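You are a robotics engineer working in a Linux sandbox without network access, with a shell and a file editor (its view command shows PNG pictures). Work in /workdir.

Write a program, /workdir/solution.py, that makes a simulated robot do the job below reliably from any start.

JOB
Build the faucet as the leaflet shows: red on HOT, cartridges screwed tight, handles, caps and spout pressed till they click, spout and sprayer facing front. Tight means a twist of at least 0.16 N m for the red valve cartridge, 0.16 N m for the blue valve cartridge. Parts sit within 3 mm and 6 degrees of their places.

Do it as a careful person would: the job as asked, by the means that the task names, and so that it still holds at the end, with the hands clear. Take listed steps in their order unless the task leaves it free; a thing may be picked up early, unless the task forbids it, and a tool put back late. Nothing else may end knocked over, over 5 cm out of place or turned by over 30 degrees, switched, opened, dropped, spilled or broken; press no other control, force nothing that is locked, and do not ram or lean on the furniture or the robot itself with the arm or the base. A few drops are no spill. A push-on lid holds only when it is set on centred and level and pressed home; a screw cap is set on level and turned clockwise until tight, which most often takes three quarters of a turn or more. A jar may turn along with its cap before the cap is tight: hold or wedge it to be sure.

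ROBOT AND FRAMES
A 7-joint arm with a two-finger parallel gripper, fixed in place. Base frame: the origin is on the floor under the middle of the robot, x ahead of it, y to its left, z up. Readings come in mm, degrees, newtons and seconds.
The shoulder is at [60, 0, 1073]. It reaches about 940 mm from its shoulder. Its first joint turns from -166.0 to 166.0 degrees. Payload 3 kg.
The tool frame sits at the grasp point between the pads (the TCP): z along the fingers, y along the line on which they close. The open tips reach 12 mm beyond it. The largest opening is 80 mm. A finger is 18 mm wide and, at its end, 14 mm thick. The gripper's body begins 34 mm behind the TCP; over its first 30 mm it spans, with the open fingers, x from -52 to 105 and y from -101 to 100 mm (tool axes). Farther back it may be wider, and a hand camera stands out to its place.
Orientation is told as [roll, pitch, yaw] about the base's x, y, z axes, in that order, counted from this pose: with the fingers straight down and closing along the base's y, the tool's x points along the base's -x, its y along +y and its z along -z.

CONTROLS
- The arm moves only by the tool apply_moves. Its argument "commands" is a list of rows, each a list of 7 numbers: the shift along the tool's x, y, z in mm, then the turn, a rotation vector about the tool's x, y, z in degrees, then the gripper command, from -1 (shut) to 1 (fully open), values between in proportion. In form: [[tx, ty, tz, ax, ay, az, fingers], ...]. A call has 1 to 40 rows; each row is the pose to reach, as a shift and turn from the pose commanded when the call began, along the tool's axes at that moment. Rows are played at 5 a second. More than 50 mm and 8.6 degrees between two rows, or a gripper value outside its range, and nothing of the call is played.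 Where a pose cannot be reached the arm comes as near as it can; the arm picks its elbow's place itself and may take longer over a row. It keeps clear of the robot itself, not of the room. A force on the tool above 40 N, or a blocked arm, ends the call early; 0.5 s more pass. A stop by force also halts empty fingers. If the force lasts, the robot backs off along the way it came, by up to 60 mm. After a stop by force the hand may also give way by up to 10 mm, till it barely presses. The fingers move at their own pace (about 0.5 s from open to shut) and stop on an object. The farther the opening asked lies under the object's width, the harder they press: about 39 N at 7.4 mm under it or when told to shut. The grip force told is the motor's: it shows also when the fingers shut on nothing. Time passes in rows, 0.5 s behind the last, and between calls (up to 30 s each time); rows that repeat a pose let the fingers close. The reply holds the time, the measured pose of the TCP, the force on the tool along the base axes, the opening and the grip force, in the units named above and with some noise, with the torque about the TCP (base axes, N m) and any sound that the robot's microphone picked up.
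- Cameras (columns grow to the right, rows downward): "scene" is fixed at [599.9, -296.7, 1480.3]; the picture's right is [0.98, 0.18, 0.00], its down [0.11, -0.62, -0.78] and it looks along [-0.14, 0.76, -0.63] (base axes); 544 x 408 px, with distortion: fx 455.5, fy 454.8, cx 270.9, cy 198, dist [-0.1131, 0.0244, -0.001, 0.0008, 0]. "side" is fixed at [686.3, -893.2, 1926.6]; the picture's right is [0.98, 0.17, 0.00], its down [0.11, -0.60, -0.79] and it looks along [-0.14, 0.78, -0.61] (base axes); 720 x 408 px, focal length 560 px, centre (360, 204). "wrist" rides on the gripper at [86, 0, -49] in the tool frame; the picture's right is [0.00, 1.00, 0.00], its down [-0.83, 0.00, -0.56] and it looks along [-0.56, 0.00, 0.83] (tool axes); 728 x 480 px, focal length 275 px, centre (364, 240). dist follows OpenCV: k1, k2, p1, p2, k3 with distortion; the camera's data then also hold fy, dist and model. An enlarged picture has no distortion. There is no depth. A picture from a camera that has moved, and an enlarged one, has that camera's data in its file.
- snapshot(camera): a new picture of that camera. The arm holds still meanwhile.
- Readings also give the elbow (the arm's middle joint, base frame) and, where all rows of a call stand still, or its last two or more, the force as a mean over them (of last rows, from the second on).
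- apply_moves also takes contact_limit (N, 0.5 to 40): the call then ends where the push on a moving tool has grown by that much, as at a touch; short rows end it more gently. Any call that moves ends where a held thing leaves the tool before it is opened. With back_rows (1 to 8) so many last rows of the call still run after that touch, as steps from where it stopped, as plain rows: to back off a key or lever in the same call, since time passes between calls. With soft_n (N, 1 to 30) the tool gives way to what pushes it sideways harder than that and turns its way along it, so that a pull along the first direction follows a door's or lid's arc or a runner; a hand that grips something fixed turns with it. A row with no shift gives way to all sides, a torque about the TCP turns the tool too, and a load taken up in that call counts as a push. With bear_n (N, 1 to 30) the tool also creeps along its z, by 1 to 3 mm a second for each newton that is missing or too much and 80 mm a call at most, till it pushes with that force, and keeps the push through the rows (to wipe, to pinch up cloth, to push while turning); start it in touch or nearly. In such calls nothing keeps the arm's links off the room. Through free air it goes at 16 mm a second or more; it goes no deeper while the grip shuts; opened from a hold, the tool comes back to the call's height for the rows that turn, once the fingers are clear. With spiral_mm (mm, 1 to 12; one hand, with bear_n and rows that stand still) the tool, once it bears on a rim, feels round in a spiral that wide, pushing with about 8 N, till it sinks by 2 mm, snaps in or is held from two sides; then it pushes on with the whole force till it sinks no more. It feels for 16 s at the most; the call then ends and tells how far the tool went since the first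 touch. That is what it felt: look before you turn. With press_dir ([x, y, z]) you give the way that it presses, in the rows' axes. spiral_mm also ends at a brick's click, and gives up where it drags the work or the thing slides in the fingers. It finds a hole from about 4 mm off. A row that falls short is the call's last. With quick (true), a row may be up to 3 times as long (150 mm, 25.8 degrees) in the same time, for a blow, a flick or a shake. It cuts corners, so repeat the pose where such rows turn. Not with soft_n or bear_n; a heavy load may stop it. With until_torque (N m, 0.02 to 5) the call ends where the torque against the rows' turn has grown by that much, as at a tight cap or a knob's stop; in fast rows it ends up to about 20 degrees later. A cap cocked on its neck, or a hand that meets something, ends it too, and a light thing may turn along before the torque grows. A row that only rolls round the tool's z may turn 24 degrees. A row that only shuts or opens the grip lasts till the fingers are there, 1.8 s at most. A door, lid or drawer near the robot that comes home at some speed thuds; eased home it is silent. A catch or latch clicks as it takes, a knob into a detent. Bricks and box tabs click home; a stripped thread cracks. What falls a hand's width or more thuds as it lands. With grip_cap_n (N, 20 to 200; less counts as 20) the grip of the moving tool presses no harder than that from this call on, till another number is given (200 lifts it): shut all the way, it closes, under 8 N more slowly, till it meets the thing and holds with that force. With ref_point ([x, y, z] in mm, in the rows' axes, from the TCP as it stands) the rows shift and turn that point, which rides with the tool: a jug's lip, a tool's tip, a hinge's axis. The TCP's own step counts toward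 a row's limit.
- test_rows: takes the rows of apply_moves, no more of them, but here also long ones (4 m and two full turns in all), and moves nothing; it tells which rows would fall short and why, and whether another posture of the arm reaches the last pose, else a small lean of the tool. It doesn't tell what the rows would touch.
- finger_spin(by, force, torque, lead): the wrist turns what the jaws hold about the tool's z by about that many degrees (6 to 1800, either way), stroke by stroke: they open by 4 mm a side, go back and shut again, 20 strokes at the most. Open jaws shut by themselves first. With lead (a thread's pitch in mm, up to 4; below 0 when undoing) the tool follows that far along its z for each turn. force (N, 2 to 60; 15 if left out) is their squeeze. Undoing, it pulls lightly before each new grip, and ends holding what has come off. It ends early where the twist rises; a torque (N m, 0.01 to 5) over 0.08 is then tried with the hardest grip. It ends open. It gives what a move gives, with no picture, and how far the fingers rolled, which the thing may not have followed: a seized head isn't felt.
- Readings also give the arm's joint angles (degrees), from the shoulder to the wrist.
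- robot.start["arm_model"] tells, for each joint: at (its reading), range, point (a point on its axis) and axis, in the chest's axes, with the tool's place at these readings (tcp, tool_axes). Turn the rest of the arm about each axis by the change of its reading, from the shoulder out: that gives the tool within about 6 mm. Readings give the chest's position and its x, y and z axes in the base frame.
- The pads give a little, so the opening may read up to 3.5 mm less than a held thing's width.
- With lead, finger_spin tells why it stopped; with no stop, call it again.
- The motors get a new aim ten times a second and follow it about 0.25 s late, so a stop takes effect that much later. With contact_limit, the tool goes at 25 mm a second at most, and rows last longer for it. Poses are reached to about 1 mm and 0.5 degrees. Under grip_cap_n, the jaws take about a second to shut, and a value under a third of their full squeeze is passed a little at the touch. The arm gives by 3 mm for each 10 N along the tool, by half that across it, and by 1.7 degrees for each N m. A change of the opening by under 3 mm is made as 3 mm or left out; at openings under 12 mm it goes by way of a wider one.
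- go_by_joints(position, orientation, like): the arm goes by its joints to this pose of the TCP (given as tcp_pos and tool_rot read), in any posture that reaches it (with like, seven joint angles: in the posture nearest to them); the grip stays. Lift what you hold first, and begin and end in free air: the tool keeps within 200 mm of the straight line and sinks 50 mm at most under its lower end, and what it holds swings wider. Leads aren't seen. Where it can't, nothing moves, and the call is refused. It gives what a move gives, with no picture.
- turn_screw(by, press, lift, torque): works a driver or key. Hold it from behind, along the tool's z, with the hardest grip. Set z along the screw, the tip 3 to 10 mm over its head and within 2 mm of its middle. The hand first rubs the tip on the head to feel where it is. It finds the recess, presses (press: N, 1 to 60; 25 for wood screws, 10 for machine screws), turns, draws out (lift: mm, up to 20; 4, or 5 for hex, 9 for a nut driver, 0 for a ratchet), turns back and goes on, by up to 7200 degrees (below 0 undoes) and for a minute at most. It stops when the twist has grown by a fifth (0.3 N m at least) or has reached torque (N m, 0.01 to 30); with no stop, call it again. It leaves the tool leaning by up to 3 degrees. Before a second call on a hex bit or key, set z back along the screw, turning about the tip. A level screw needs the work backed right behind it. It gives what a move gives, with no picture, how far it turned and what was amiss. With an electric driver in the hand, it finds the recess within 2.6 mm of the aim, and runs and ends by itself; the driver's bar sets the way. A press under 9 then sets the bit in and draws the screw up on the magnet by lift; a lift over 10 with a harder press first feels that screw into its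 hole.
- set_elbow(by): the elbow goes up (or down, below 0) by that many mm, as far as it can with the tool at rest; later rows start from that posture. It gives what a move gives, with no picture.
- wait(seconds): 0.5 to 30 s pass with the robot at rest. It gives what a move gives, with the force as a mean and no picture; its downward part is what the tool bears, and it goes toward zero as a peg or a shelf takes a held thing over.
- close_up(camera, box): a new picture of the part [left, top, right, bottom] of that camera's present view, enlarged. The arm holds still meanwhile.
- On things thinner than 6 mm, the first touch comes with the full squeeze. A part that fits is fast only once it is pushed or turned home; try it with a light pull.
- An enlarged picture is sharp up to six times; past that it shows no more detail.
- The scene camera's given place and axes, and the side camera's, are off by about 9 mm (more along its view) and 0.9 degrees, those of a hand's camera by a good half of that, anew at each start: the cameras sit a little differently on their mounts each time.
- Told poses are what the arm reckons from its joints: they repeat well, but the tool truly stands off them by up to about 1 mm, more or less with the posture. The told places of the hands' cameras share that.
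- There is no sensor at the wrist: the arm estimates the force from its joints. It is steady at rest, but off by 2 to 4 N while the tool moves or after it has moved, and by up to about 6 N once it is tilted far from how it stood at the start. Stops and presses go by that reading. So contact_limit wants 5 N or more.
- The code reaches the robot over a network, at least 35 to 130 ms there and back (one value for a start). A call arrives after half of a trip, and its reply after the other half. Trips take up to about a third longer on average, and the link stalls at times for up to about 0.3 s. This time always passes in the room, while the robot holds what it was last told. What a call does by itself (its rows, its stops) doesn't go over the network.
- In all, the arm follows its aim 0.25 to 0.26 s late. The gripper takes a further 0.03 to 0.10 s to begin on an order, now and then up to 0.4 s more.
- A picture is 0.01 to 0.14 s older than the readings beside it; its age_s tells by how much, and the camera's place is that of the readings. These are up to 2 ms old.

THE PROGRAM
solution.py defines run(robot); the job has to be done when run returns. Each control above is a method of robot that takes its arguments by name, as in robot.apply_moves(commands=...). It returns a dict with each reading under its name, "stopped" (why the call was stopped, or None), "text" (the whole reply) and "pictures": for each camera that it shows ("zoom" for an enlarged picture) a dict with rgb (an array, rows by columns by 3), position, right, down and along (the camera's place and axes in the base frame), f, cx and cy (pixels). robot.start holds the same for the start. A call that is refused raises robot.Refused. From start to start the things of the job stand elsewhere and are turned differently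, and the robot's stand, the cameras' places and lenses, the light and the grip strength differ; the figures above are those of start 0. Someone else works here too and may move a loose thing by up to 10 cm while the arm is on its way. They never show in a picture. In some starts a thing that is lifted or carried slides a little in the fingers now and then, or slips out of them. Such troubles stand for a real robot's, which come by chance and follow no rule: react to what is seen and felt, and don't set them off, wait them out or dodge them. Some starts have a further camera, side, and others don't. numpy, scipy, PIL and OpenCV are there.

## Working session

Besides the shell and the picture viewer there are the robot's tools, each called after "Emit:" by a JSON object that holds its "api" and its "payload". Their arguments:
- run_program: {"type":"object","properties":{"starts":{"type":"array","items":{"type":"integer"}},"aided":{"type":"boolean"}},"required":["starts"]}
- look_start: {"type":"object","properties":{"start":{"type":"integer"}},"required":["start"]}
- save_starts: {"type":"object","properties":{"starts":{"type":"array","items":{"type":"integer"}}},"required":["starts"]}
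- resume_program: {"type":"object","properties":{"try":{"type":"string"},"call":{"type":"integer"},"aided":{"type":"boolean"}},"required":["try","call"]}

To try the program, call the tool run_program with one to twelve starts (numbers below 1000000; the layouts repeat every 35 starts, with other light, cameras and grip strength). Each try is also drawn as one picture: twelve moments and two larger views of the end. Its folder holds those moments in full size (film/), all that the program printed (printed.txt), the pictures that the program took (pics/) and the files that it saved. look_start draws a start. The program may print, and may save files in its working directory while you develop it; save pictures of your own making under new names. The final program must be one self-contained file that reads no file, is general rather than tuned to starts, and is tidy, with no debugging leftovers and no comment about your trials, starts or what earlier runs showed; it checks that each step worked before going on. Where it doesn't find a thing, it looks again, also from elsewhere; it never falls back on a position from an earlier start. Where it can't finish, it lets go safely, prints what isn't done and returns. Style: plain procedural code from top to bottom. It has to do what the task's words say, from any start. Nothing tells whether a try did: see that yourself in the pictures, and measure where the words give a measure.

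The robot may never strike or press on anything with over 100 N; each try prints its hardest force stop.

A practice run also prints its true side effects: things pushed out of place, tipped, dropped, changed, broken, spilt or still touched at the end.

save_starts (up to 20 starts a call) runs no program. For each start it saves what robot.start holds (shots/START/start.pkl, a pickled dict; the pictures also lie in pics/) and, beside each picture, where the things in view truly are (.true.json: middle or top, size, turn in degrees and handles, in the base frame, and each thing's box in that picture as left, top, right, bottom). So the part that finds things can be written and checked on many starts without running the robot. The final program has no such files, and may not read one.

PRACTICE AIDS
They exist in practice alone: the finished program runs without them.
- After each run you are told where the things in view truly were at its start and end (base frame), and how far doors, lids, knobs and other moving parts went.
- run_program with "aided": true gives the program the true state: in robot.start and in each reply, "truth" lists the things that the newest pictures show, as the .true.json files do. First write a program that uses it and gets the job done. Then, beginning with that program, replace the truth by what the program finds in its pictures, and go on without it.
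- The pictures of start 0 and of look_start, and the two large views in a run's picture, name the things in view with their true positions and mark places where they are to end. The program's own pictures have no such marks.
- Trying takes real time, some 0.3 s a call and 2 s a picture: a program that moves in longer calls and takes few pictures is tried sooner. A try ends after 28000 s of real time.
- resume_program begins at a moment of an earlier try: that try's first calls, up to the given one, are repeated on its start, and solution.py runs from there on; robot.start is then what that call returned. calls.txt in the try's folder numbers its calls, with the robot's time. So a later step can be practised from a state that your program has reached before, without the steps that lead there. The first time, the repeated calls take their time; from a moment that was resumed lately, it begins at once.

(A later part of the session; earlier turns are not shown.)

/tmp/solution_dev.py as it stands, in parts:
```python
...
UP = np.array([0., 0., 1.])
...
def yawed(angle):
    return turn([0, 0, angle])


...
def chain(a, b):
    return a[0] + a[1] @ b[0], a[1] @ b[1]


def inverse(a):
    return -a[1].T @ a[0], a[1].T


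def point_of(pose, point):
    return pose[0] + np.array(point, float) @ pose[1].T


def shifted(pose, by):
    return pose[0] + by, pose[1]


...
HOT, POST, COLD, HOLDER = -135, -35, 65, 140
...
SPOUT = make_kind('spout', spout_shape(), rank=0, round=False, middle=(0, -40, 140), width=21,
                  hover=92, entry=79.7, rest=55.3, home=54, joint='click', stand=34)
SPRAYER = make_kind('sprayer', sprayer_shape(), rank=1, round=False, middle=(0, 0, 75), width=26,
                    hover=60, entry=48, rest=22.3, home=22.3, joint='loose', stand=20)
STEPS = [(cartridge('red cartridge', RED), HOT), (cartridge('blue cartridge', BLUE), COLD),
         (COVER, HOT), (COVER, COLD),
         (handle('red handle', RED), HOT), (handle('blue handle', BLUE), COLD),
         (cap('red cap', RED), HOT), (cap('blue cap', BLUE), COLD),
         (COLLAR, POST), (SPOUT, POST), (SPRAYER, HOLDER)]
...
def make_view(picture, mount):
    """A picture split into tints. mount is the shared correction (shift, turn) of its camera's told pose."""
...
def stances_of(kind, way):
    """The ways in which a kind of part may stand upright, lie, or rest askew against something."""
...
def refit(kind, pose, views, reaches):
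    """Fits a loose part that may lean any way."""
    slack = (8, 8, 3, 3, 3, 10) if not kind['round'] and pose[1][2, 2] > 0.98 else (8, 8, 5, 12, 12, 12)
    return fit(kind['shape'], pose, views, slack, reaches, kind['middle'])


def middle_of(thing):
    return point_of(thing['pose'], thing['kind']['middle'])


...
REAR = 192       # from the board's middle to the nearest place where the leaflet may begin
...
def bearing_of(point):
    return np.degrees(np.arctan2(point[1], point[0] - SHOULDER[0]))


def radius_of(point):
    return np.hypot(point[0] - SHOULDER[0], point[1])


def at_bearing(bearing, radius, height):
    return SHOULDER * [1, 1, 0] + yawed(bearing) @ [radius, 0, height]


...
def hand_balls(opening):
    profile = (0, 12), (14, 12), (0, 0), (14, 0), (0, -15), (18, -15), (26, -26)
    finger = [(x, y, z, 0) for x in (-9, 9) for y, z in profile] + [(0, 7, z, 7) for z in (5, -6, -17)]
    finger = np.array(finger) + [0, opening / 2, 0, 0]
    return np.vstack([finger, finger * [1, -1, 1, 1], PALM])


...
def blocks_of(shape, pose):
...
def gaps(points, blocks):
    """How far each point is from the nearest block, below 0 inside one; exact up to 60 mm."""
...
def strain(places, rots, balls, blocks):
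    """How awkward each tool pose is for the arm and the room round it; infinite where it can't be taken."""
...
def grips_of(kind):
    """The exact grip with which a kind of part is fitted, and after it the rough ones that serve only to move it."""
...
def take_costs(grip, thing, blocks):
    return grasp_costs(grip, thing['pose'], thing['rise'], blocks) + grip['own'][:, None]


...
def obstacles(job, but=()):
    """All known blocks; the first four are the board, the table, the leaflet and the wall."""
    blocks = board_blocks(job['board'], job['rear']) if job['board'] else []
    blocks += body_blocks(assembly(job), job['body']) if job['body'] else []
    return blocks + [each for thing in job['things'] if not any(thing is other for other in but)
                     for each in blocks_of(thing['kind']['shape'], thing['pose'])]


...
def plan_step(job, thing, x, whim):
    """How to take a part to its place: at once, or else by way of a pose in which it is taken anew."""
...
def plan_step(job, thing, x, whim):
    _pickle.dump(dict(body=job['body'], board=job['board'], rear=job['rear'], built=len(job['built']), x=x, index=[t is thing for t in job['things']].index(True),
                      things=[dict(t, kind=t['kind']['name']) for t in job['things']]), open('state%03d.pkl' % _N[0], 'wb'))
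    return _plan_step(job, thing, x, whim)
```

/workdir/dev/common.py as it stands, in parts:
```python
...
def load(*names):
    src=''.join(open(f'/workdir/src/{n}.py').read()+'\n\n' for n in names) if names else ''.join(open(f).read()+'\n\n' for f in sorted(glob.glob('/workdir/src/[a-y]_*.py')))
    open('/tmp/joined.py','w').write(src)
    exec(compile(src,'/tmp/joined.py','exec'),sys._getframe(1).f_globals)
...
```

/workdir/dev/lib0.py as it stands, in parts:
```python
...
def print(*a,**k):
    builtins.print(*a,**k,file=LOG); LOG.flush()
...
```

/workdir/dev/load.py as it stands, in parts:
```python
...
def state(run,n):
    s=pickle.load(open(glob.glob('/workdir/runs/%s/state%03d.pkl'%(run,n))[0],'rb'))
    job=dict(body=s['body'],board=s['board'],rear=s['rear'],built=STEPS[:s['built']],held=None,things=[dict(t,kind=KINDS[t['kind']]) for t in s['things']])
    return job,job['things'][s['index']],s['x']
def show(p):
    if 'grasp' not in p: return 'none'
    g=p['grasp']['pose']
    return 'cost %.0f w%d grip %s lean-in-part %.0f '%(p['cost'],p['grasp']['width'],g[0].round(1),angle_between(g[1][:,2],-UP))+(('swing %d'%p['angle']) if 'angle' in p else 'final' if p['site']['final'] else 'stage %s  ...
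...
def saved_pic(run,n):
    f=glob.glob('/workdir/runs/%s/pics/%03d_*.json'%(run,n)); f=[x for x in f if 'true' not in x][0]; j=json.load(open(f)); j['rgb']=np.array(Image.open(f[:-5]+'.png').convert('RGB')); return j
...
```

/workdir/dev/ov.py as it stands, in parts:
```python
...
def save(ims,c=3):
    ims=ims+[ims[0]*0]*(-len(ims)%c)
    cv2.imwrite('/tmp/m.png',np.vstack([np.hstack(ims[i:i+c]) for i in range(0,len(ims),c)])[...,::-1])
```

View /workdir/runs/036_start96/film.png

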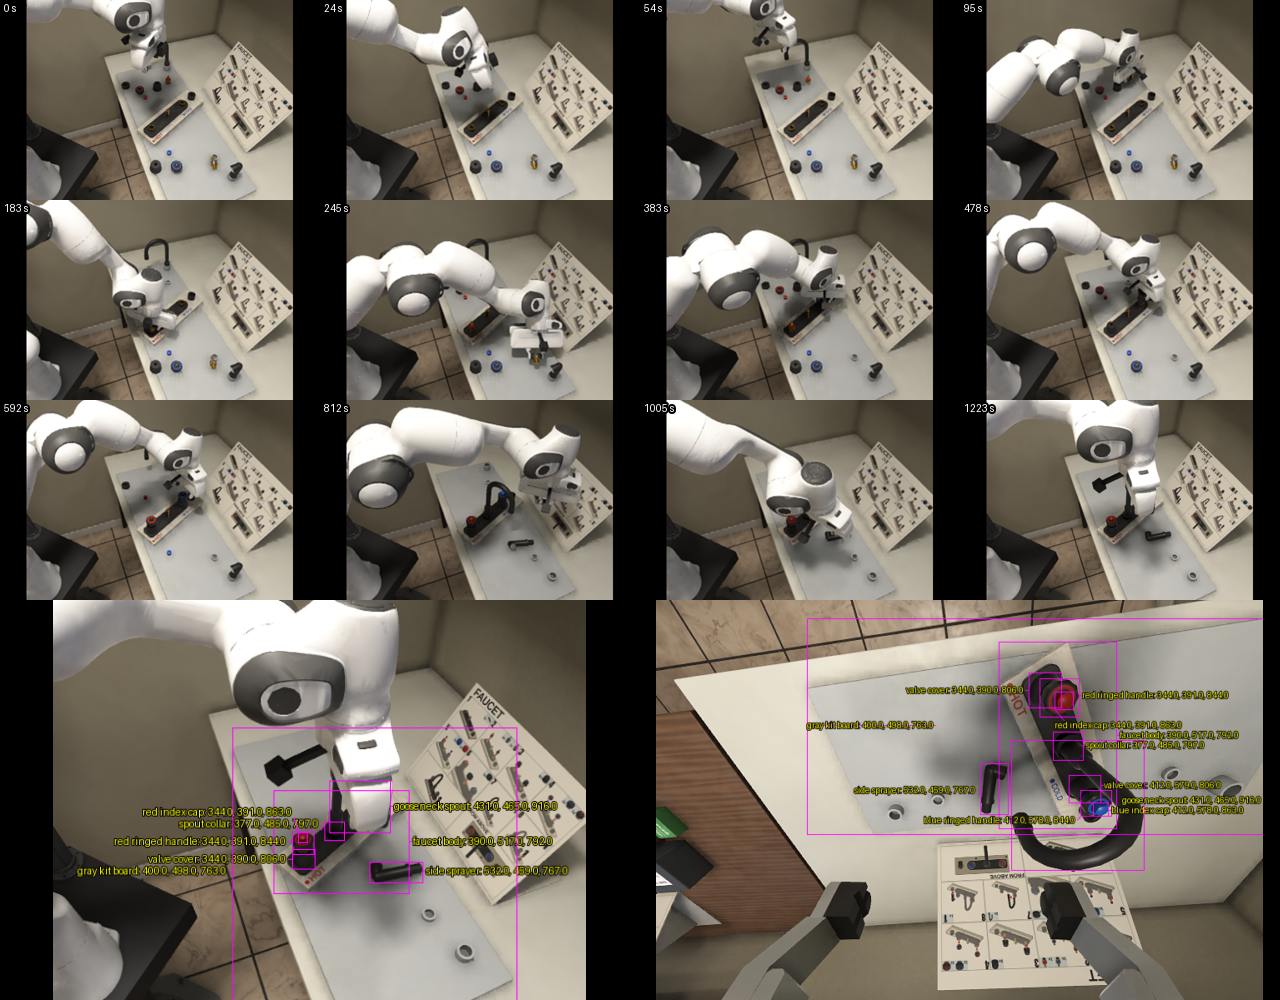

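```bash
cd /workdir/runs/036_start96 && ls . film && ls pics | wc -l && tail -n 220 calls.txt | cut -c1-200 | head -150; cat ../../dev/resume.py
```

```text
.:
calls.txt
film
film.png
pics
printed.txt
solution.py

film:
00_0s.png
01_24s.png
02_54s.png
03_95s.png
04_183s.png
05_245s.png
06_383s.png
07_478s.png
08_592s.png
09_812s.png
10_1005s.png
11_1223s.png
388
367 791.1 s set_elbow
368 791.2 s close_up
369 795.3 s apply_moves
370 795.4 s close_up
371 797.4 s apply_moves
372 801.3 s apply_moves
373 801.4 s close_up
374 802.5 s apply_moves
375 804.7 s apply_moves
376 804.9 s close_up
377 806.1 s apply_moves
378 808.3 s apply_moves
379 808.5 s close_up
380 811.9 s apply_moves
381 813.1 s apply_moves
382 815.0 s apply_moves
383 816.4 s apply_moves
384 819.3 s apply_moves
385 819.4 s snapshot
386 822.3 s apply_moves
387 822.5 s snapshot
388 825.1 s apply_moves
389 826.6 s set_elbow
390 826.7 s snapshot
391 829.2 s apply_moves
392 829.3 s snapshot
393 832.0 s apply_moves
394 832.2 s snapshot
395 834.9 s apply_moves
396 835.0 s snapshot
397 854.0 s apply_moves
398 854.2 s close_up
399 858.5 s apply_moves
400 858.6 s close_up
401 862.0 s apply_moves
402 863.7 s apply_moves
403 867.0 s apply_moves
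404 867.1 s snapshot
405 870.0 s apply_moves
406 870.1 s snapshot
407 873.0 s apply_moves
408 873.1 s snapshot
409 875.6 s apply_moves
410 875.7 s snapshot
411 878.2 s apply_moves
412 878.4 s snapshot
413 881.0 s apply_moves
414 881.2 s snapshot
415 889.2 s apply_moves
416 889.4 s close_up
417 893.9 s apply_moves
418 894.0 s close_up
419 897.2 s apply_moves
420 899.0 s apply_moves
421 902.3 s apply_moves
422 902.4 s snapshot
423 905.1 s apply_moves
424 905.3 s snapshot
425 907.7 s apply_moves
426 908.7 s set_elbow
427 908.8 s snapshot
428 911.3 s apply_moves
429 911.5 s snapshot
430 914.1 s apply_moves
431 914.3 s snapshot
432 917.0 s apply_moves
433 917.1 s snapshot
434 925.9 s apply_moves
435 926.1 s close_up
436 930.6 s apply_moves
437 930.7 s close_up
438 933.9 s apply_moves
439 935.7 s apply_moves
440 938.6 s apply_moves
441 938.7 s snapshot
442 941.4 s apply_moves
443 941.5 s snapshot
444 944.2 s apply_moves
445 945.5 s set_elbow
446 945.7 s snapshot
447 948.3 s apply_moves
448 948.4 s snapshot
449 951.1 s apply_moves
450 951.3 s snapshot
451 954.0 s apply_moves
452 954.1 s snapshot
453 962.0 s apply_moves
454 962.1 s close_up
455 966.6 s apply_moves
456 966.7 s close_up
457 969.8 s apply_moves
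458 971.6 s apply_moves
459 974.7 s apply_moves
460 974.9 s snapshot
461 977.8 s apply_moves
462 977.9 s snapshot
463 980.8 s apply_moves
464 980.9 s snapshot
465 983.0 s apply_moves
466 983.1 s snapshot
467 985.8 s apply_moves
468 986.0 s snapshot
469 988.6 s apply_moves
470 988.8 s snapshot
471 997.2 s apply_moves
472 997.4 s close_up
473 1001.7 s apply_moves
474 1001.9 s close_up
475 1005.2 s apply_moves
476 1007.1 s apply_moves
477 1010.4 s apply_moves
478 1010.5 s snapshot
479 1013.2 s apply_moves
480 1013.3 s snapshot
481 1015.6 s apply_moves
482 1016.8 s set_elbow
483 1016.9 s snapshot
484 1019.4 s apply_moves
485 1019.5 s snapshot
486 1022.2 s apply_moves
487 1022.3 s snapshot
488 1025.0 s apply_moves
489 1025.1 s snapshot
490 1033.2 s apply_moves
491 1033.3 s close_up
492 1037.6 s apply_moves
493 1037.8 s close_up
494 1040.9 s apply_moves
495 1042.5 s apply_moves
496 1045.4 s apply_moves
497 1045.5 s snapshot
498 1048.4 s apply_moves
499 1048.6 s snapshot
500 1051.2 s apply_moves
501 1052.7 s set_elbow
502 1052.8 s snapshot
503 1055.3 s apply_moves
504 1055.5 s snapshot
505 1058.1 s apply_moves
506 1058.3 s snapshot
507 1060.8 s apply_moves
508 1060.9 s snapshot
509 1069.4 s apply_moves
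510 1069.6 s close_up
511 1074.0 s apply_moves
512 1074.2 s close_up
513 1077.3 s apply_moves
514 1079.0 s apply_moves
515 1082.2 s apply_moves
516 1082.4 s snapshot
# usage: resume.py RUN STATE  -> prints code that restores the job's knowledge
import sys,pickle,glob,numpy as np
run,n=sys.argv[1],int(sys.argv[2]); s=pickle.load(open('/workdir/runs/%s/state%03d.pkl'%(run,n),'rb'))
L=open('/workdir/runs/%s/log.txt'%run).read().split('\n')
m=lambda k:[float(x) for x in [l for l in L if l.startswith(k)][-1].split('[')[-1].split(']')[0].split()]
P=lambda p:'(np.array(%s), np.array(%s))'%(p[0].tolist(),p[1].tolist())
print('''def restored(robot):
    robot.start['pictures'] = {name: robot.snapshot(camera=name)['pictures'][name] for name in ('wrist', 'scene')}
    job = new_job(robot); K = {k['name']: k for k, _ in STEPS}
    job.update(body=%s, board=%s, rear=%s, built=STEPS[:%d], surveys=1)
    job['things'] = [%s]
    job['lenses']['wrist']['mount'][:] = %s; job['lenses']['scene']['mount'][:] = %s
    return job
'''%(P(s['body']),P(s['board']),float(s['rear']),s['built'],', '.join('dict(kind=K[%r], pose=%s, score=0.7, rise=50)'%(t['kind'],P(t['pose'])) for t in s['things']),m('calibrate'),m('scene')))
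```

```bash
cd /workdir && cat dev/load.py dev/insp.py dev/inject.py src/z_dev.py; sed -n 335,368p runs/036_start96/calls.txt; ls runs/036_start96/pics | sed -n 190,260p | tr '\n' ' '
```

```text
import glob, pickle, sys, os
src=''.join(open(f).read()+'\n\n' for f in sorted(glob.glob('/workdir/src/[a-f]_*.py')))
def log(*a): print(*a)
exec(src)
KINDS={k['name']:k for k,_ in STEPS}
def state(run,n):
    s=pickle.load(open(glob.glob('/workdir/runs/%s/state%03d.pkl'%(run,n))[0],'rb'))
    job=dict(body=s['body'],board=s['board'],rear=s['rear'],built=STEPS[:s['built']],held=None,things=[dict(t,kind=KINDS[t['kind']]) for t in s['things']])
    return job,job['things'][s['index']],s['x']
def show(p):
    if 'grasp' not in p: return 'none'
    g=p['grasp']['pose']
    return 'cost %.0f w%d grip %s lean-in-part %.0f '%(p['cost'],p['grasp']['width'],g[0].round(1),angle_between(g[1][:,2],-UP))+(('swing %d'%p['angle']) if 'angle' in p else 'final' if p['site']['final'] else 'stage %s axis %s'%(p['site']['pose'][0].round(),p['site']['pose'][1][:,2].round(2)))
import json,re
from PIL import Image
def mount_of(run):
    l=[l for l in open(glob.glob('/workdir/runs/%s/log.txt'%run)[0]) if l.startswith('calibrate')][-1]
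    return np.array([float(x) for x in l.split('[')[-1].split(']')[0].split()])
def saved_pic(run,n):
    f=glob.glob('/workdir/runs/%s/pics/%03d_*.json'%(run,n)); f=[x for x in f if 'true' not in x][0]; j=json.load(open(f)); j['rgb']=np.array(Image.open(f[:-5]+'.png').convert('RGB')); return j
def saved_view(run,n,width=80):
    v=make_view(saved_pic(run,n),mount_of(run)); w=saved_pic(run,n)
    eye=(np.array([86.,0,-49]),np.array([[0,1,0],[-.83,0,-.56],[-.56,0,.83]]).T)
    return v
# replays inspect fits of caps: upright, flipped and the best of all guesses
import sys; sys.path.insert(0,'dev')
from load import *
def inspects(run,mount=None,word='cap'):
    calls=[l.split() for l in open('runs/%s/calls.txt'%run) if l[0].isdigit()]
    moves=[int(c[0]) for c in calls if c[3] not in ('close_up','snapshot')]
    sh=[int(c[0]) for c in calls if c[3] in ('close_up','snapshot')]
    shots=dict(zip(sh,sorted(int(f.split('/')[-1][:3]) for f in glob.glob('runs/%s/pics/*.json'%run) if '/000_' not in f and 'true' not in f)))
    k=-1; mount=mount_of(run)
    for l in open('runs/%s/log.txt'%run):
        if l.startswith('      .'): k+=1; continue
        m=re.match(r'\s+v(\d+)_inspect.jpg (.*) score ([\d.]+) foot \[([^\]]*)\] tilt ([\d.]+) \[([^\]]*)\]',l)
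        if m and word in m[2]:
            last=[s for s in sh if s<=moves[k]+1][-2:]
            kind=KINDS[m[2]]; mid=np.array(m[4].split(),float)+kind['middle'][2]*np.array(m[6].split(),float)
            yield m[1],kind,float(m[3]),float(m[5]),mid,[make_view(saved_pic(run,shots[s]),mount) for s in last]
if __name__=='__main__':
  for pat in sys.argv[1:]:
    for d in sorted(glob.glob('runs/'+pat)):
        for tag,kind,score,tilt,mid,views in inspects(d[5:]):
            rots=[rot for way in ('upright','lying') for rot,_ in stances_of(kind,way)]+[yawed(yaw)@turn([0,28,0]) for yaw in range(0,360,90)]
            r=[refit(kind,(mid-rot@kind['middle'],rot),views,(9,6,4,2.5,1.5)) for rot in rots]
            t=np.array([angle_between(p[1][:,2],UP) for p,_ in r]); s=np.array([x for _,x in r])
            f=lambda m:'%.2f'%s[m].max() if m.any() else ' -  '
            print(d[5:],tag,kind['name'],'was %.2f t%.0f'%(score,tilt),'| first %.2f upright'%s[0],f(t<15),'mid',f((t>=15)&(t<150)),'flipped',f(t>=150))
import random as _r
_RNG = _r.Random(); _DROPS = {}
def _drop(job):
    log('TROUBLE injected drop', job['held']['kind']['name'], in_hand(job)['pose'][0].round())
    name = job['held']['kind']['name']; job['held'] = None; w = job['opening']
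    set_fingers(job, min(80, job['reading']['grip_width'] + 8)); play(job, [job['tool']] * 4); job['opening'] = 0
    raise Trouble('injected: ' + name)
def _due(job):
    key = len(job['built'])
    if key not in _DROPS:
        _DROPS[key] = _RNG.random() < (P_ROUND if job['held']['kind']['round'] else 1) and _RNG.choice(['lift', 'carry', 'carry'])
    return _DROPS[key]
_go = go
def go(job, pose, step=15, **options):
    if job['held'] and step == 8 and _due(job) == 'lift' and pose[0][2] > job['tool'][0][2] + 40:
        _DROPS[len(job['built'])] = False
        _go(job, shifted(job['tool'], _RNG.uniform(15, 50) * UP), 8); _drop(job)
    return _go(job, pose, step, **options)
_travel = travel
def travel(job, goal):
    if job['held'] and _due(job):
        _DROPS[len(job['built'])] = False
        poses = plan_route(job['tool'], job['reading']['joint angles'][6], goal, load_balls(job), obstacles(job), True)
        follow(job, poses[:max(1, int(len(poses) * _RNG.random()))]); _drop(job)
    return _travel(job, goal)
_log_things = log_things
def log_things(job):
    _log_things(job)
    built = [k['name'] for k, _ in job['built']]
    for t in job['robot'].snapshot(camera='scene').get('truth', []):
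        log('  truth', {k: v for k, v in t.items() if k not in ('box', 'handles')})
P_ROUND = 0.15
import time as _time, pickle as _pickle, traceback as _tb
_LOG = open('log.txt', 'w'); _N = [0]; _T0 = _time.process_time()
def log(*a):
    print(*a, file=_LOG); _LOG.flush()
def log_call(job, control, arguments):
    r = job['reading']
    ex = [l for l in r['text'].split('\n') if l.split(':')[0] not in ('clock','tcp_pos','tool_rot','contact_force','torque','grip_width','finger_force','elbow','chest position','chest axes','joint angles','mean force',"joints allow a turn about the tool's z of", 'stopped')]
    m = postures(job['tool'][0][None], job['tool'][1][None])
    log('      .', control[:5], len(arguments.get('commands', [])), {k: v for k, v in arguments.items() if k not in ('commands', 'press_dir')} or '', 't', r['clock'], r['tcp_pos'], 'F', r['contact_force'], 'w', r['grip_width'],
        'j', np.round(r['joint angles']).astype(int), np.round([m[2][0], m[3][0], m[4][0]]).astype(int), r['stopped'] or '', ex or '')
def log_view(tag, shape, pose, views):
    ims = []
    for v in views:
        im = np.clip(v['rgb'] * 1.15, 0, 255).astype(np.uint8); im[v['clear'] == 0] //= np.array([1, 2, 1], np.uint8)
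        pts, px, nr, mm, t = outline(shape, pose, v)
        if len(pts) >= 8:
            sh, tr = find_edges(v, px, nr, t, 1.5 / np.median(mm)); ok = (abs(sh * mm) < np.hypot(.5, .6 * mm)) & (tr > .5)
            for u, g in zip(px, ok): cv2.circle(im, tuple(np.round((u - .5) * 8).astype(int)), 16, (0, 255, 0) if g else (255, 0, 255), -1, cv2.LINE_AA, 3)
        ims.append(cv2.resize(im, (486, 320), interpolation=cv2.INTER_AREA))
    _N[0] += 1; name = 'v%03d_%s.jpg' % (_N[0], tag)
    cv2.imwrite(name, np.hstack(ims)[..., ::-1]); return name
def log_fit(job, tag, thing, views, score, *more):
    name = log_view(tag, thing['kind']['shape'], thing['pose'], views)
    log('  ', name, thing['kind']['name'], 'score %.2f' % score, 'foot', thing['pose'][0].round(1), 'tilt %.1f' % angle_between(thing['pose'][1][:, 2], UP), *more)
def log_things(job):
    log('body', job['body'][0].round(1), turn_of(job['body'][1]).round(1), 'board', job['board'][0].round(), turn_of(job['board'][1]).round(1))
    for t in job['things']: log('  thing', t['kind']['name'], middle_of(t).round(), 'tilt %.0f' % angle_between(t['pose'][1][:, 2], UP), '%.2f' % t['score'])
def log_plan(thing, plan):
    g, site = plan['grasp']['pose'], plan['site']
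    log('   PLAN', thing['kind']['name'], 'cost %.0f' % plan['cost'], 'grip', g[0].round(1), 'w%d' % plan['grasp']['width'], 'lean %.0f' % angle_between((thing['pose'][1] @ g[1])[:, 2], -UP), 'final' if site['final'] else 'stage %s %s' % (site['pose'][0].round(), turn_of(site['pose'][1]).round()))
_run = run
def run(robot):
    try:
        _run(robot)
    except Exception:
        log(_tb.format_exc()); raise
    log('END cpu', round(_time.process_time() - _T0))
_plan_step = plan_step
def plan_step(job, thing, x, whim):
    _pickle.dump(dict(body=job['body'], board=job['board'], rear=job['rear'], built=len(job['built']), x=x, index=[t is thing for t in job['things']].index(True),
                      things=[dict(t, kind=t['kind']['name']) for t in job['things']]), open('state%03d.pkl' % _N[0], 'wb'))
    return _plan_step(job, thing, x, whim)
335 746.6 s apply_moves
336 746.8 s close_up
337 747.9 s apply_moves
338 750.1 s apply_moves
339 750.3 s close_up
340 751.6 s apply_moves
341 753.6 s apply_moves
342 753.8 s close_up
343 759.1 s apply_moves
344 759.3 s close_up
345 759.4 s snapshot
346 759.8 s close_up
347 761.1 s apply_moves
348 761.3 s close_up
349 761.4 s snapshot
350 761.8 s close_up
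351 763.2 s apply_moves
352 764.4 s apply_moves
353 765.2 s apply_moves
354 766.1 s apply_moves
355 766.9 s apply_moves
356 767.8 s apply_moves
357 768.6 s apply_moves
358 769.7 s apply_moves
359 774.7 s apply_moves
360 777.4 s apply_moves
361 778.4 s apply_moves
362 780.5 s apply_moves
363 782.1 s apply_moves
364 782.3 s close_up
365 783.8 s apply_moves
366 789.5 s apply_moves
367 791.1 s set_elbow
368 791.2 s close_up
382_zoom.png 383_wrist.json 383_wrist.png 384_zoom.json 384_zoom.png 386_zoom.json 386_zoom.png 387_wrist.json 387_wrist.png 388_zoom.json 388_zoom.png 403_zoom.json 403_zoom.png 407_zoom.json 407_zoom.png 409_zoom.json 409_zoom.png 412_zoom.json 412_zoom.png 415_zoom.json 415_zoom.png 418_zoom.json 418_zoom.png 425_wrist.json 425_wrist.png 427_wrist.json 427_wrist.png 430_wrist.json 430_wrist.png 432_wrist.json 432_wrist.png 434_wrist.json 434_wrist.png 436_wrist.json 436_wrist.png 438_zoom.json 438_zoom.png 441_zoom.json 441_zoom.png 445_wrist.json 445_wrist.png 447_wrist.json 447_wrist.png 449_wrist.json 449_wrist.png 451_wrist.json 451_wrist.png 453_wrist.json 453_wrist.png 455_wrist.json 455_wrist.png 457_zoom.json 457_zoom.png 459_zoom.json 459_zoom.png 463_wrist.json 463_wrist.png 466_wrist.json 466_wrist.png 469_wrist.json 469_wrist.png 471_wrist.json 471_wrist.png 473_wrist.json 473_wrist.png 475_wrist.json 475_wrist.png 477_zoom.json 477_zoom.png 479_zoom.json 479_zoom.png 
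```

```bash
cd /workdir && cat > /tmp/r96.py <<'EOF'
import sys; sys.path.insert(0,'dev')
from load import *
run='036_start96'
fs=sorted(f for f in glob.glob('runs/%s/pics/*.json'%run) if 'true' not in f)
nums=[int(f.split('/')[-1][:3]) for f in fs]
print(nums[-75:])
EOF
python3 /tmp/r96.py; rm -f /tmp/m.png; python3 - <<'EOF'
from PIL import Image
import glob
ns=[403,407,409,412,415,418,438,441,425]
W,H=486,320
m=Image.new('RGB',(W*3,H*3))
for i,n in enumerate(ns):
    f=glob.glob('/workdir/runs/036_start96/pics/%03d_*.png'%n)[0]
    m.paste(Image.open(f).convert('RGB').resize((W,H)),((i%3)*W,(i//3)*H))
m.save('/tmp/m.png')
EOF
```

```text
[455, 457, 459, 463, 466, 469, 471, 473, 475, 477, 479, 483, 485, 488, 490, 492, 495, 497, 499, 503, 505, 507, 509, 511, 513, 515, 517, 522, 524, 527, 529, 531, 533, 535, 537, 541, 543, 546, 548, 550, 553, 555, 557, 561, 563, 565, 567, 569, 571, 573, 575, 580, 582, 585, 587, 589, 591, 593, 595, 599, 601, 603, 605, 607, 609, 612, 614, 618, 620, 622, 624, 626, 628, 630, 632]
```

View /tmp/m.png

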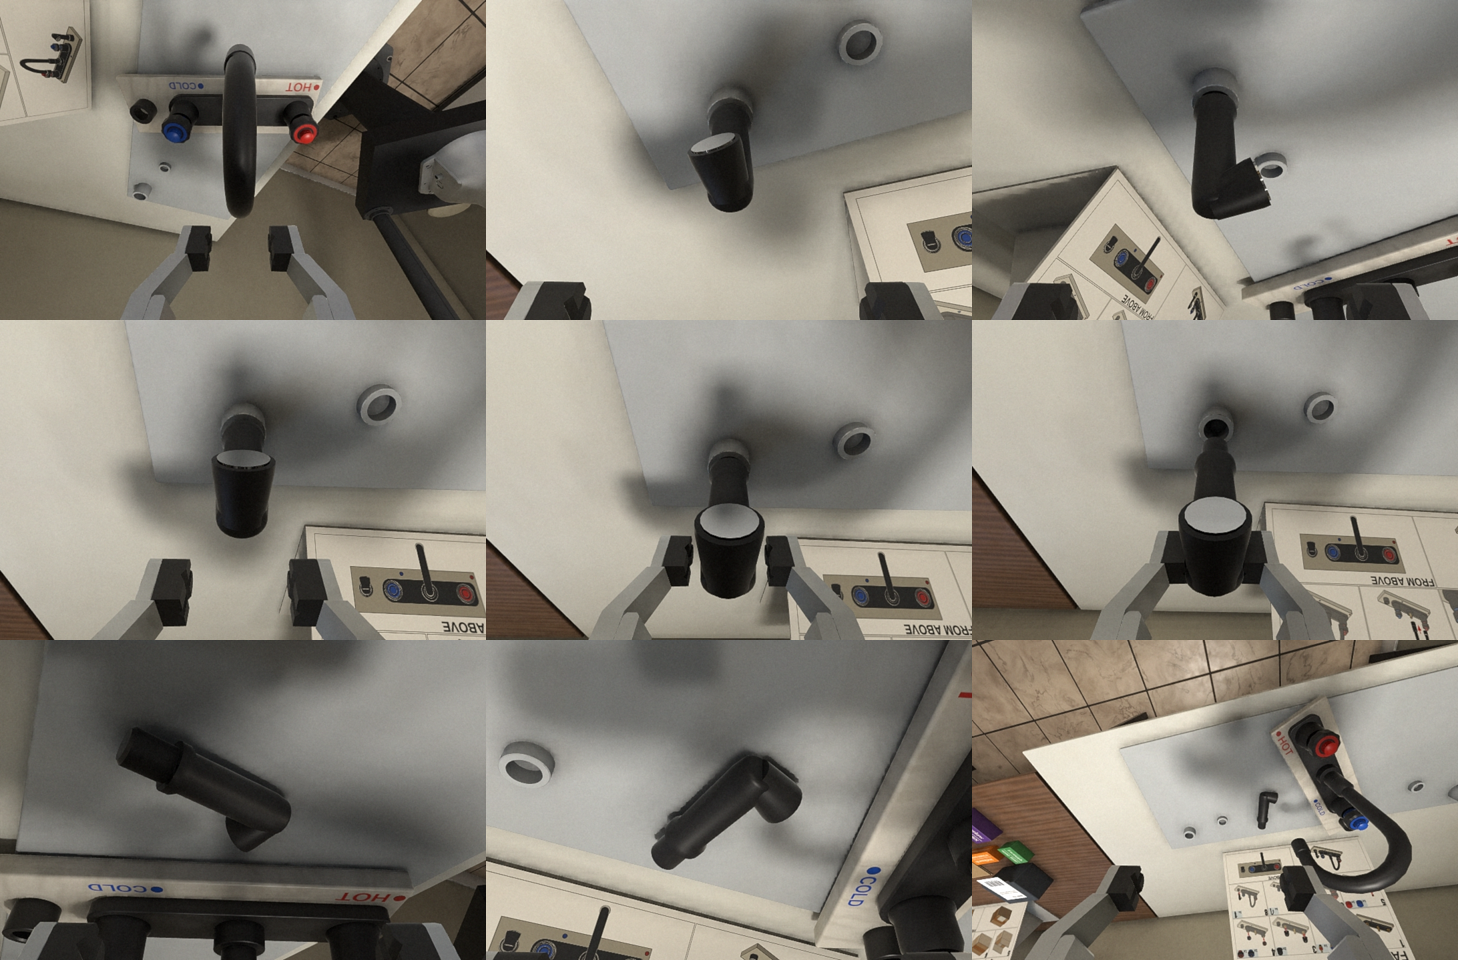

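```bash
cd /workdir && cat > /tmp/r96.py <<'EOF'
import sys,time; sys.path.insert(0,'dev')
from load import *
run='036_start96'
mount=np.zeros(6)
P=lambda n:make_view(saved_pic(run,n),mount)
post=np.array([377.3,485,752]); R=yawed(70)
body=(post-R@[POST,0,0],R)
board=(np.array([400,498,752.]),yawed(-44))
views=[P(438),P(441)]
best=None
mid=np.array([532,459,766.])
r=[refit(SPRAYER,(mid-rot@[0,0,60],rot),views,(12,9,6,4,2.5,1.5)) for rot,h in stances_of(SPRAYER,'lying')[::3]]
pose,score=max(r,key=lambda x:x[1]); print(pose,score)
job=dict(body=body,board=board,rear=REAR,built=STEPS[:10],held=None,things=[])
pickle.dump((body,board,pose),open('/tmp/s96.pkl','wb'))
for dz in (0,):
    thing=dict(kind=SPRAYER,pose=pose,rise=50); job['things']=[thing]
    blocks=obstacles(job,[thing]); g=grips_of(SPRAYER)[0]
    print('lowest',point_of(pose,SPRAYER['skin'])[:,2].min())
    c=take_costs(g,thing,blocks); print('picks',np.isfinite(c).sum(),c.min(),c.shape)
    print(show(plan_step(job,thing,HOLDER,0)))
EOF
python3 /tmp/r96.py
```

```text
(array([584.22915928, 488.05424982, 770.56027527]), array([[-0.07649161,  0.60217803, -0.79468903],
       [ 0.08796498, -0.78984065, -0.60697109],
       [-0.99318236, -0.116333  ,  0.0074456 ]])) 0.38351656321015726
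lowest 756.151846665802
picks 0 inf (1748, 1)
none
```

```bash
cd /workdir && cat > /tmp/r96b.py <<'EOF'
import sys,time; sys.path.insert(0,'dev')
from load import *
body,board,pose=pickle.load(open('/tmp/s96.pkl','rb'))
pose=shifted(pose,-4*UP)
job=dict(body=body,board=board,rear=REAR,built=STEPS[:10],held=None,things=[])
thing=dict(kind=SPRAYER,pose=pose,rise=50); job['things']=[thing]
blocks=obstacles(job,[thing]); g=grips_of(SPRAYER)[0]
places, rots = point_of(pose, g['places']).reshape(-1, 3), (pose[1] @ g['rots']).reshape(-1, 3, 3)
lean=np.degrees(np.arccos(np.clip(-rots[:,2,2],-1,1)))
balls=hand_balls(38)
print('in body frame: foot',point_of(inverse(body),pose[0]).round(),'top',point_of(chain(inverse(body),pose),[0,0,107]).round())
ok=lean<88; print('lean',ok.sum())
for name,bl in (('none',[]),('board',blocks[:2]),('+leaflet',blocks[:4]),('+stands',blocks[:8]),('+slab',blocks[:10]),('nospout',blocks[:-len(blocks_of(SPOUT['shape'],pose))]),('all',blocks)):
    c0=strain(places[ok],rots[ok],balls,bl)
    c1=strain(places[ok]-45*rots[ok][:,:,2],rots[ok],balls,bl)
    c2=strain(places[ok]+50*UP,rots[ok],balls,bl)
    print(name,np.isfinite(c0).sum(),np.isfinite(c0+c1).sum(),np.isfinite(c0+c1+c2).sum())
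c0=strain(places[ok],rots[ok],balls,blocks)
nos=blocks[:-len(blocks_of(SPOUT['shape'],pose))]
cn=strain(places[ok],rots[ok],balls,nos)
for p,r,l,a,b in zip(places[ok],rots[ok],lean[ok],c0,cn):
    if np.isfinite(b):
        pts=p+balls[:,:3]@r.T; room=gaps(pts,blocks)-balls[:,3]; i=room.argmin()
        print(point_of(inverse(pose),p).round(), 'z',(body[1].T@r[:,2]).round(2),'x',(body[1].T@r[:,0]).round(2),'%.0f %.0f'%(a,b),'room %.0f'%room[i],balls[i])
EOF
python3 /tmp/r96b.py | head -120
```

```text
in body frame: foot [  39. -193.   15.] top [ -51. -136.   15.]
lean 845
none 535 476 472
board 60 58 58
+leaflet 60 58 58
+stands 60 58 58
+slab 60 58 58
nospout 56 54 54
all 0 0 0
[-4.  0. 48.] z [-0.37  0.36 -0.86] x [ 0.76 -0.42 -0.5 ] inf 174 room 1 [ 9. 33. 12.  0.]
[-5.  0. 48.] z [-0.27  0.3  -0.91] x [ 0.8  -0.46 -0.39] inf 69 room 1 [ 9. 33. 12.  0.]
[-5.  0. 49.] z [-0.16  0.24 -0.96] x [ 0.83 -0.49 -0.26] inf 22 room 2 [ 9. 33. 12.  0.]
[-5.  0. 49.] z [-0.05  0.17 -0.98] x [ 0.84 -0.52 -0.14] inf 20 room 3 [ 9. 33. 12.  0.]
[-1.  0. 50.] z [ 0.06  0.1  -0.99] x [ 0.84 -0.54 -0.01] inf 244 room 0 [ 9. 33. 12.  0.]
[-5. -0. 50.] z [ 0.06  0.1  -0.99] x [ 0.84 -0.54 -0.01] inf 20 room 4 [ 9. 33. 12.  0.]
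[-5. -0. 51.] z [ 0.17  0.03 -0.99] x [ 0.83 -0.55  0.12] inf 21 room -7 [   0.    0. -170.   51.]
[-5. -0. 51.] z [ 0.27 -0.04 -0.96] x [ 0.8  -0.55  0.25] inf 35 room -17 [   0.    0. -170.   51.]
[-4. -1. 48.] z [-0.4   0.1  -0.91] x [ 0.75 -0.54 -0.39] inf 206 room 0 [  9. -33.  12.   0.]
[-5. -1. 49.] z [-0.3   0.03 -0.95] x [ 0.79 -0.55 -0.26] inf 82 room 1 [  9. -33.  12.   0.]
[-5. -1. 49.] z [-0.19 -0.05 -0.98] x [ 0.82 -0.55 -0.14] inf 21 room 2 [  9. -33.  12.   0.]
[-5. -1. 50.] z [-0.08 -0.12 -0.99] x [ 0.84 -0.54 -0.01] inf 20 room -8 [   0.    0. -170.   51.]
[-5. -1. 51.] z [ 0.03 -0.19 -0.98] x [ 0.85 -0.52  0.12] inf 21 room -32 [   0.    0. -210.   51.]
[-5. -1. 51.] z [ 0.14 -0.25 -0.96] x [ 0.84 -0.49  0.25] inf 74 room -53 [   0.    0. -170.   51.]
[-5. -0. 51.] z [ 0.27 -0.04 -0.96] x [-0.8   0.55 -0.25] inf 32 room -17 [   0.    0. -170.   51.]
[-5. -0. 51.] z [ 0.17  0.03 -0.99] x [-0.83  0.55 -0.12] inf 19 room -7 [   0.    0. -170.   51.]
[-1.  0. 50.] z [ 0.06  0.1  -0.99] x [-0.84  0.54  0.01] inf 242 room 0 [ -9. -33.  12.   0.]
[-5. -0. 50.] z [ 0.06  0.1  -0.99] x [-0.84  0.54  0.01] inf 19 room 4 [ -9. -33.  12.   0.]
[-5.  0. 49.] z [-0.05  0.17 -0.98] x [-0.84  0.52  0.14] inf 19 room 3 [ -9. -33.  12.   0.]
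[-5.  0. 49.] z [-0.16  0.24 -0.96] x [-0.83  0.49  0.26] inf 21 room 2 [ -9. -33.  12.   0.]
[-5.  0. 48.] z [-0.27  0.3  -0.91] x [-0.8   0.46  0.39] inf 68 room 1 [ -9. -33.  12.   0.]
[-4.  0. 48.] z [-0.37  0.36 -0.86] x [-0.76  0.42  0.5 ] inf 172 room 1 [ -9. -33.  12.   0.]
[-5. -1. 51.] z [ 0.14 -0.25 -0.96] x [-0.84  0.49 -0.25] inf 74 room -53 [   0.    0. -170.   51.]
[-5. -1. 51.] z [ 0.03 -0.19 -0.98] x [-0.85  0.52 -0.12] inf 21 room -32 [   0.    0. -210.   51.]
[-5. -1. 50.] z [-0.08 -0.12 -0.99] x [-0.84  0.54  0.01] inf 20 room -8 [   0.    0. -170.   51.]
[-5. -1. 49.] z [-0.19 -0.05 -0.98] x [-0.82  0.55  0.14] inf 21 room 2 [-9. 33. 12.  0.]
[-5. -1. 49.] z [-0.3   0.03 -0.95] x [-0.79  0.55  0.26] inf 82 room 1 [-9. 33. 12.  0.]
[-4. -1. 48.] z [-0.4   0.1  -0.91] x [-0.75  0.54  0.39] inf 205 room 0 [-9. 33. 12.  0.]
[-4. -0. 62.] z [-0.37  0.36 -0.86] x [ 0.76 -0.42 -0.5 ] inf 150 room 1 [ 9. 33. 12.  0.]
[-5. -0. 63.] z [-0.27  0.3  -0.91] x [ 0.8  -0.46 -0.39] inf 51 room 1 [ 9. 33. 12.  0.]
[-5.  0. 64.] z [-0.16  0.24 -0.96] x [ 0.83 -0.49 -0.26] inf 21 room 2 [ 9. 33. 12.  0.]
[-5. -0. 64.] z [-0.05  0.17 -0.98] x [ 0.84 -0.52 -0.14] inf 20 room 3 [ 9. 33. 12.  0.]
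[-1.  0. 65.] z [ 0.06  0.1  -0.99] x [ 0.84 -0.54 -0.01] inf 226 room -3 [   0.    0. -135.   51.]
[-5. -0. 65.] z [ 0.06  0.1  -0.99] x [ 0.84 -0.54 -0.01] inf 20 room -4 [   0.  -50. -128.   36.]
[-5.  0. 66.] z [ 0.17  0.03 -0.99] x [ 0.83 -0.55  0.12] inf 22 room -17 [   0.  -50. -128.   36.]
[-5. -0. 66.] z [ 0.27 -0.04 -0.96] x [ 0.8  -0.55  0.25] inf 37 room -18 [   0.    0. -170.   51.]
[-4. -1. 63.] z [-0.4   0.1  -0.91] x [ 0.75 -0.54 -0.39] inf 188 room 0 [  9. -33.  12.   0.]
[-5. -1. 64.] z [-0.3   0.03 -0.95] x [ 0.79 -0.55 -0.26] inf 65 room 1 [  9. -33.  12.   0.]
[-5. -1. 64.] z [-0.19 -0.05 -0.98] x [ 0.82 -0.55 -0.14] inf 21 room -3 [   0.    0. -135.   51.]
[-5. -1. 65.] z [-0.08 -0.12 -0.99] x [ 0.84 -0.54 -0.01] inf 20 room -23 [   0.    0. -170.   51.]
[-5. -1. 66.] z [ 0.03 -0.19 -0.98] x [ 0.85 -0.52  0.12] inf 21 room -47 [   0.    0. -210.   51.]
[-5. -1. 66.] z [ 0.14 -0.25 -0.96] x [ 0.84 -0.49  0.25] inf 59 room -58 [   0.    0. -170.   51.]
[-5. -0. 66.] z [ 0.27 -0.04 -0.96] x [-0.8   0.55 -0.25] inf 33 room -18 [   0.    0. -170.   51.]
[-5.  0. 66.] z [ 0.17  0.03 -0.99] x [-0.83  0.55 -0.12] inf 20 room -14 [   0.    0. -170.   51.]
[-1.  0. 65.] z [ 0.06  0.1  -0.99] x [-0.84  0.54  0.01] inf 225 room -3 [   0.    0. -135.   51.]
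[-5. -0. 65.] z [ 0.06  0.1  -0.99] x [-0.84  0.54  0.01] inf 18 room -4 [   0.    0. -135.   51.]
[-5. -0. 64.] z [-0.05  0.17 -0.98] x [-0.84  0.52  0.14] inf 19 room 3 [ -9. -33.  12.   0.]
[-5.  0. 64.] z [-0.16  0.24 -0.96] x [-0.83  0.49  0.26] inf 21 room 2 [ -9. -33.  12.   0.]
[-5. -0. 63.] z [-0.27  0.3  -0.91] x [-0.8   0.46  0.39] inf 50 room 1 [ -9. -33.  12.   0.]
[-4. -0. 62.] z [-0.37  0.36 -0.86] x [-0.76  0.42  0.5 ] inf 149 room 1 [ -9. -33.  12.   0.]
[-5. -1. 66.] z [ 0.14 -0.25 -0.96] x [-0.84  0.49 -0.25] inf 59 room -58 [   0.    0. -170.   51.]
[-5. -1. 66.] z [ 0.03 -0.19 -0.98] x [-0.85  0.52 -0.12] inf 21 room -47 [   0.    0. -210.   51.]
[-5. -1. 65.] z [-0.08 -0.12 -0.99] x [-0.84  0.54  0.01] inf 20 room -23 [   0.    0. -170.   51.]
[-5. -1. 64.] z [-0.19 -0.05 -0.98] x [-0.82  0.55  0.14] inf 21 room -3 [   0.    0. -135.   51.]
[-5. -1. 64.] z [-0.3   0.03 -0.95] x [-0.79  0.55  0.26] inf 65 room 1 [-9. 33. 12.  0.]
[-4. -1. 63.] z [-0.4   0.1  -0.91] x [-0.75  0.54  0.39] inf 187 room 0 [-9. 33. 12.  0.]
```

```bash
cd /workdir && cat > dev/mc.py <<'EOF'
# random landings of the part of a step along its carry; tells how many can't be picked / planned
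import sys,time; sys.path.insert(0,'dev')
from load import *
def states(step):
    out=[]
    for d in sorted(glob.glob('runs/03[045]_start*')):
        for f in sorted(glob.glob(d+'/state*.pkl')):
            if pickle.load(open(f,'rb'))['built']==step:
                out.append((d[5:],int(f[-7:-4]))); break
    return out
def landing(job,thing,x,rng):
    kind=thing['kind']; blocks=obstacles(job,[thing]); a=middle_of(thing); b=point_of(job['body'],(x,0,0))
    st=stances_of(kind,'lying')
    for _ in range(200):
        s=rng.random(); bear_=bearing_of(a)*(1-s)+bearing_of(b)*s; rad=radius_of(a)*(1-s)+radius_of(b)*s
        p=at_bearing(bear_,rad,0)+np.r_[rng.normal(0,45,2),0]
        rot,h=st[rng.integers(len(st))]; rot=yawed(rng.uniform(0,360))@rot
        q=point_of(inverse(job['board']),p); on=abs(q[0])<420 and abs(q[1])<165
        pose=(np.r_[(p-rot@kind['middle'])[:2],job['board'][0][2]-(0 if on else 12)+h],rot)
        if q[1]<-200: continue
        if gaps(point_of(pose,kind['skin']),blocks).min()>-0.5: return pose
if __name__=='__main__':
    step,n=int(sys.argv[1]),int(sys.argv[2]); full=len(sys.argv)>3
    rng=np.random.default_rng(step); bad=[]; tot=0; costs=[]
    for run,k in states(step):
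        for i in range(n):
            job,thing,x=state(run,k); thing['pose']=landing(job,thing,x,rng); thing['rise']=50
            if thing['pose'] is None: continue
            blocks=obstacles(job,[thing]); tot+=1
            c=plan_step(job,thing,x,0)['cost'] if full else min(take_costs(g,thing,blocks).min() for g in grips_of(thing['kind']))
            costs.append(c)
            if not np.isfinite(c): bad.append((run,k,thing['pose']))
    print('step',step,STEPS[step][0]['name'],'bad',len(bad),'of',tot,'cost pct',np.percentile(np.minimum(costs,999),[50,75,90,95]).round())
    pickle.dump(bad,open('/tmp/bad%d.pkl'%step,'wb'))
EOF
export OMP_NUM_THREADS=1 OPENBLAS_NUM_THREADS=1
(time python3 dev/mc.py 10 10; python3 dev/mc.py 9 6; python3 dev/mc.py 8 3; python3 dev/mc.py 7 3 ) > /tmp/a.txt 2>&1 &
(time python3 dev/mc.py 0 3; python3 dev/mc.py 2 3; python3 dev/mc.py 4 3 ) > /tmp/b.txt 2>&1; wait; cat /tmp/a.txt /tmp/b.txt
```

```text
step 10 sprayer bad 128 of 340 cost pct [ 40. 999. 999. 999.]

real	0m46.058s
user	0m43.896s
sys	0m0.181s
step 9 spout bad 2 of 203 cost pct [52. 62. 69. 74.]
step 8 spout collar bad 0 of 102 cost pct [16. 41. 76. 86.]
step 7 blue cap bad 5 of 102 cost pct [ 45.  84. 105. 190.]
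step 0 red cartridge bad 6 of 108 cost pct [ 57.  79. 114. 768.]

real	1m42.403s
user	1m39.116s
sys	0m0.914s
step 2 valve cover bad 6 of 105 cost pct [ 21.  62.  80. 842.]
step 4 red handle bad 0 of 105 cost pct [14. 36. 62. 71.]
```

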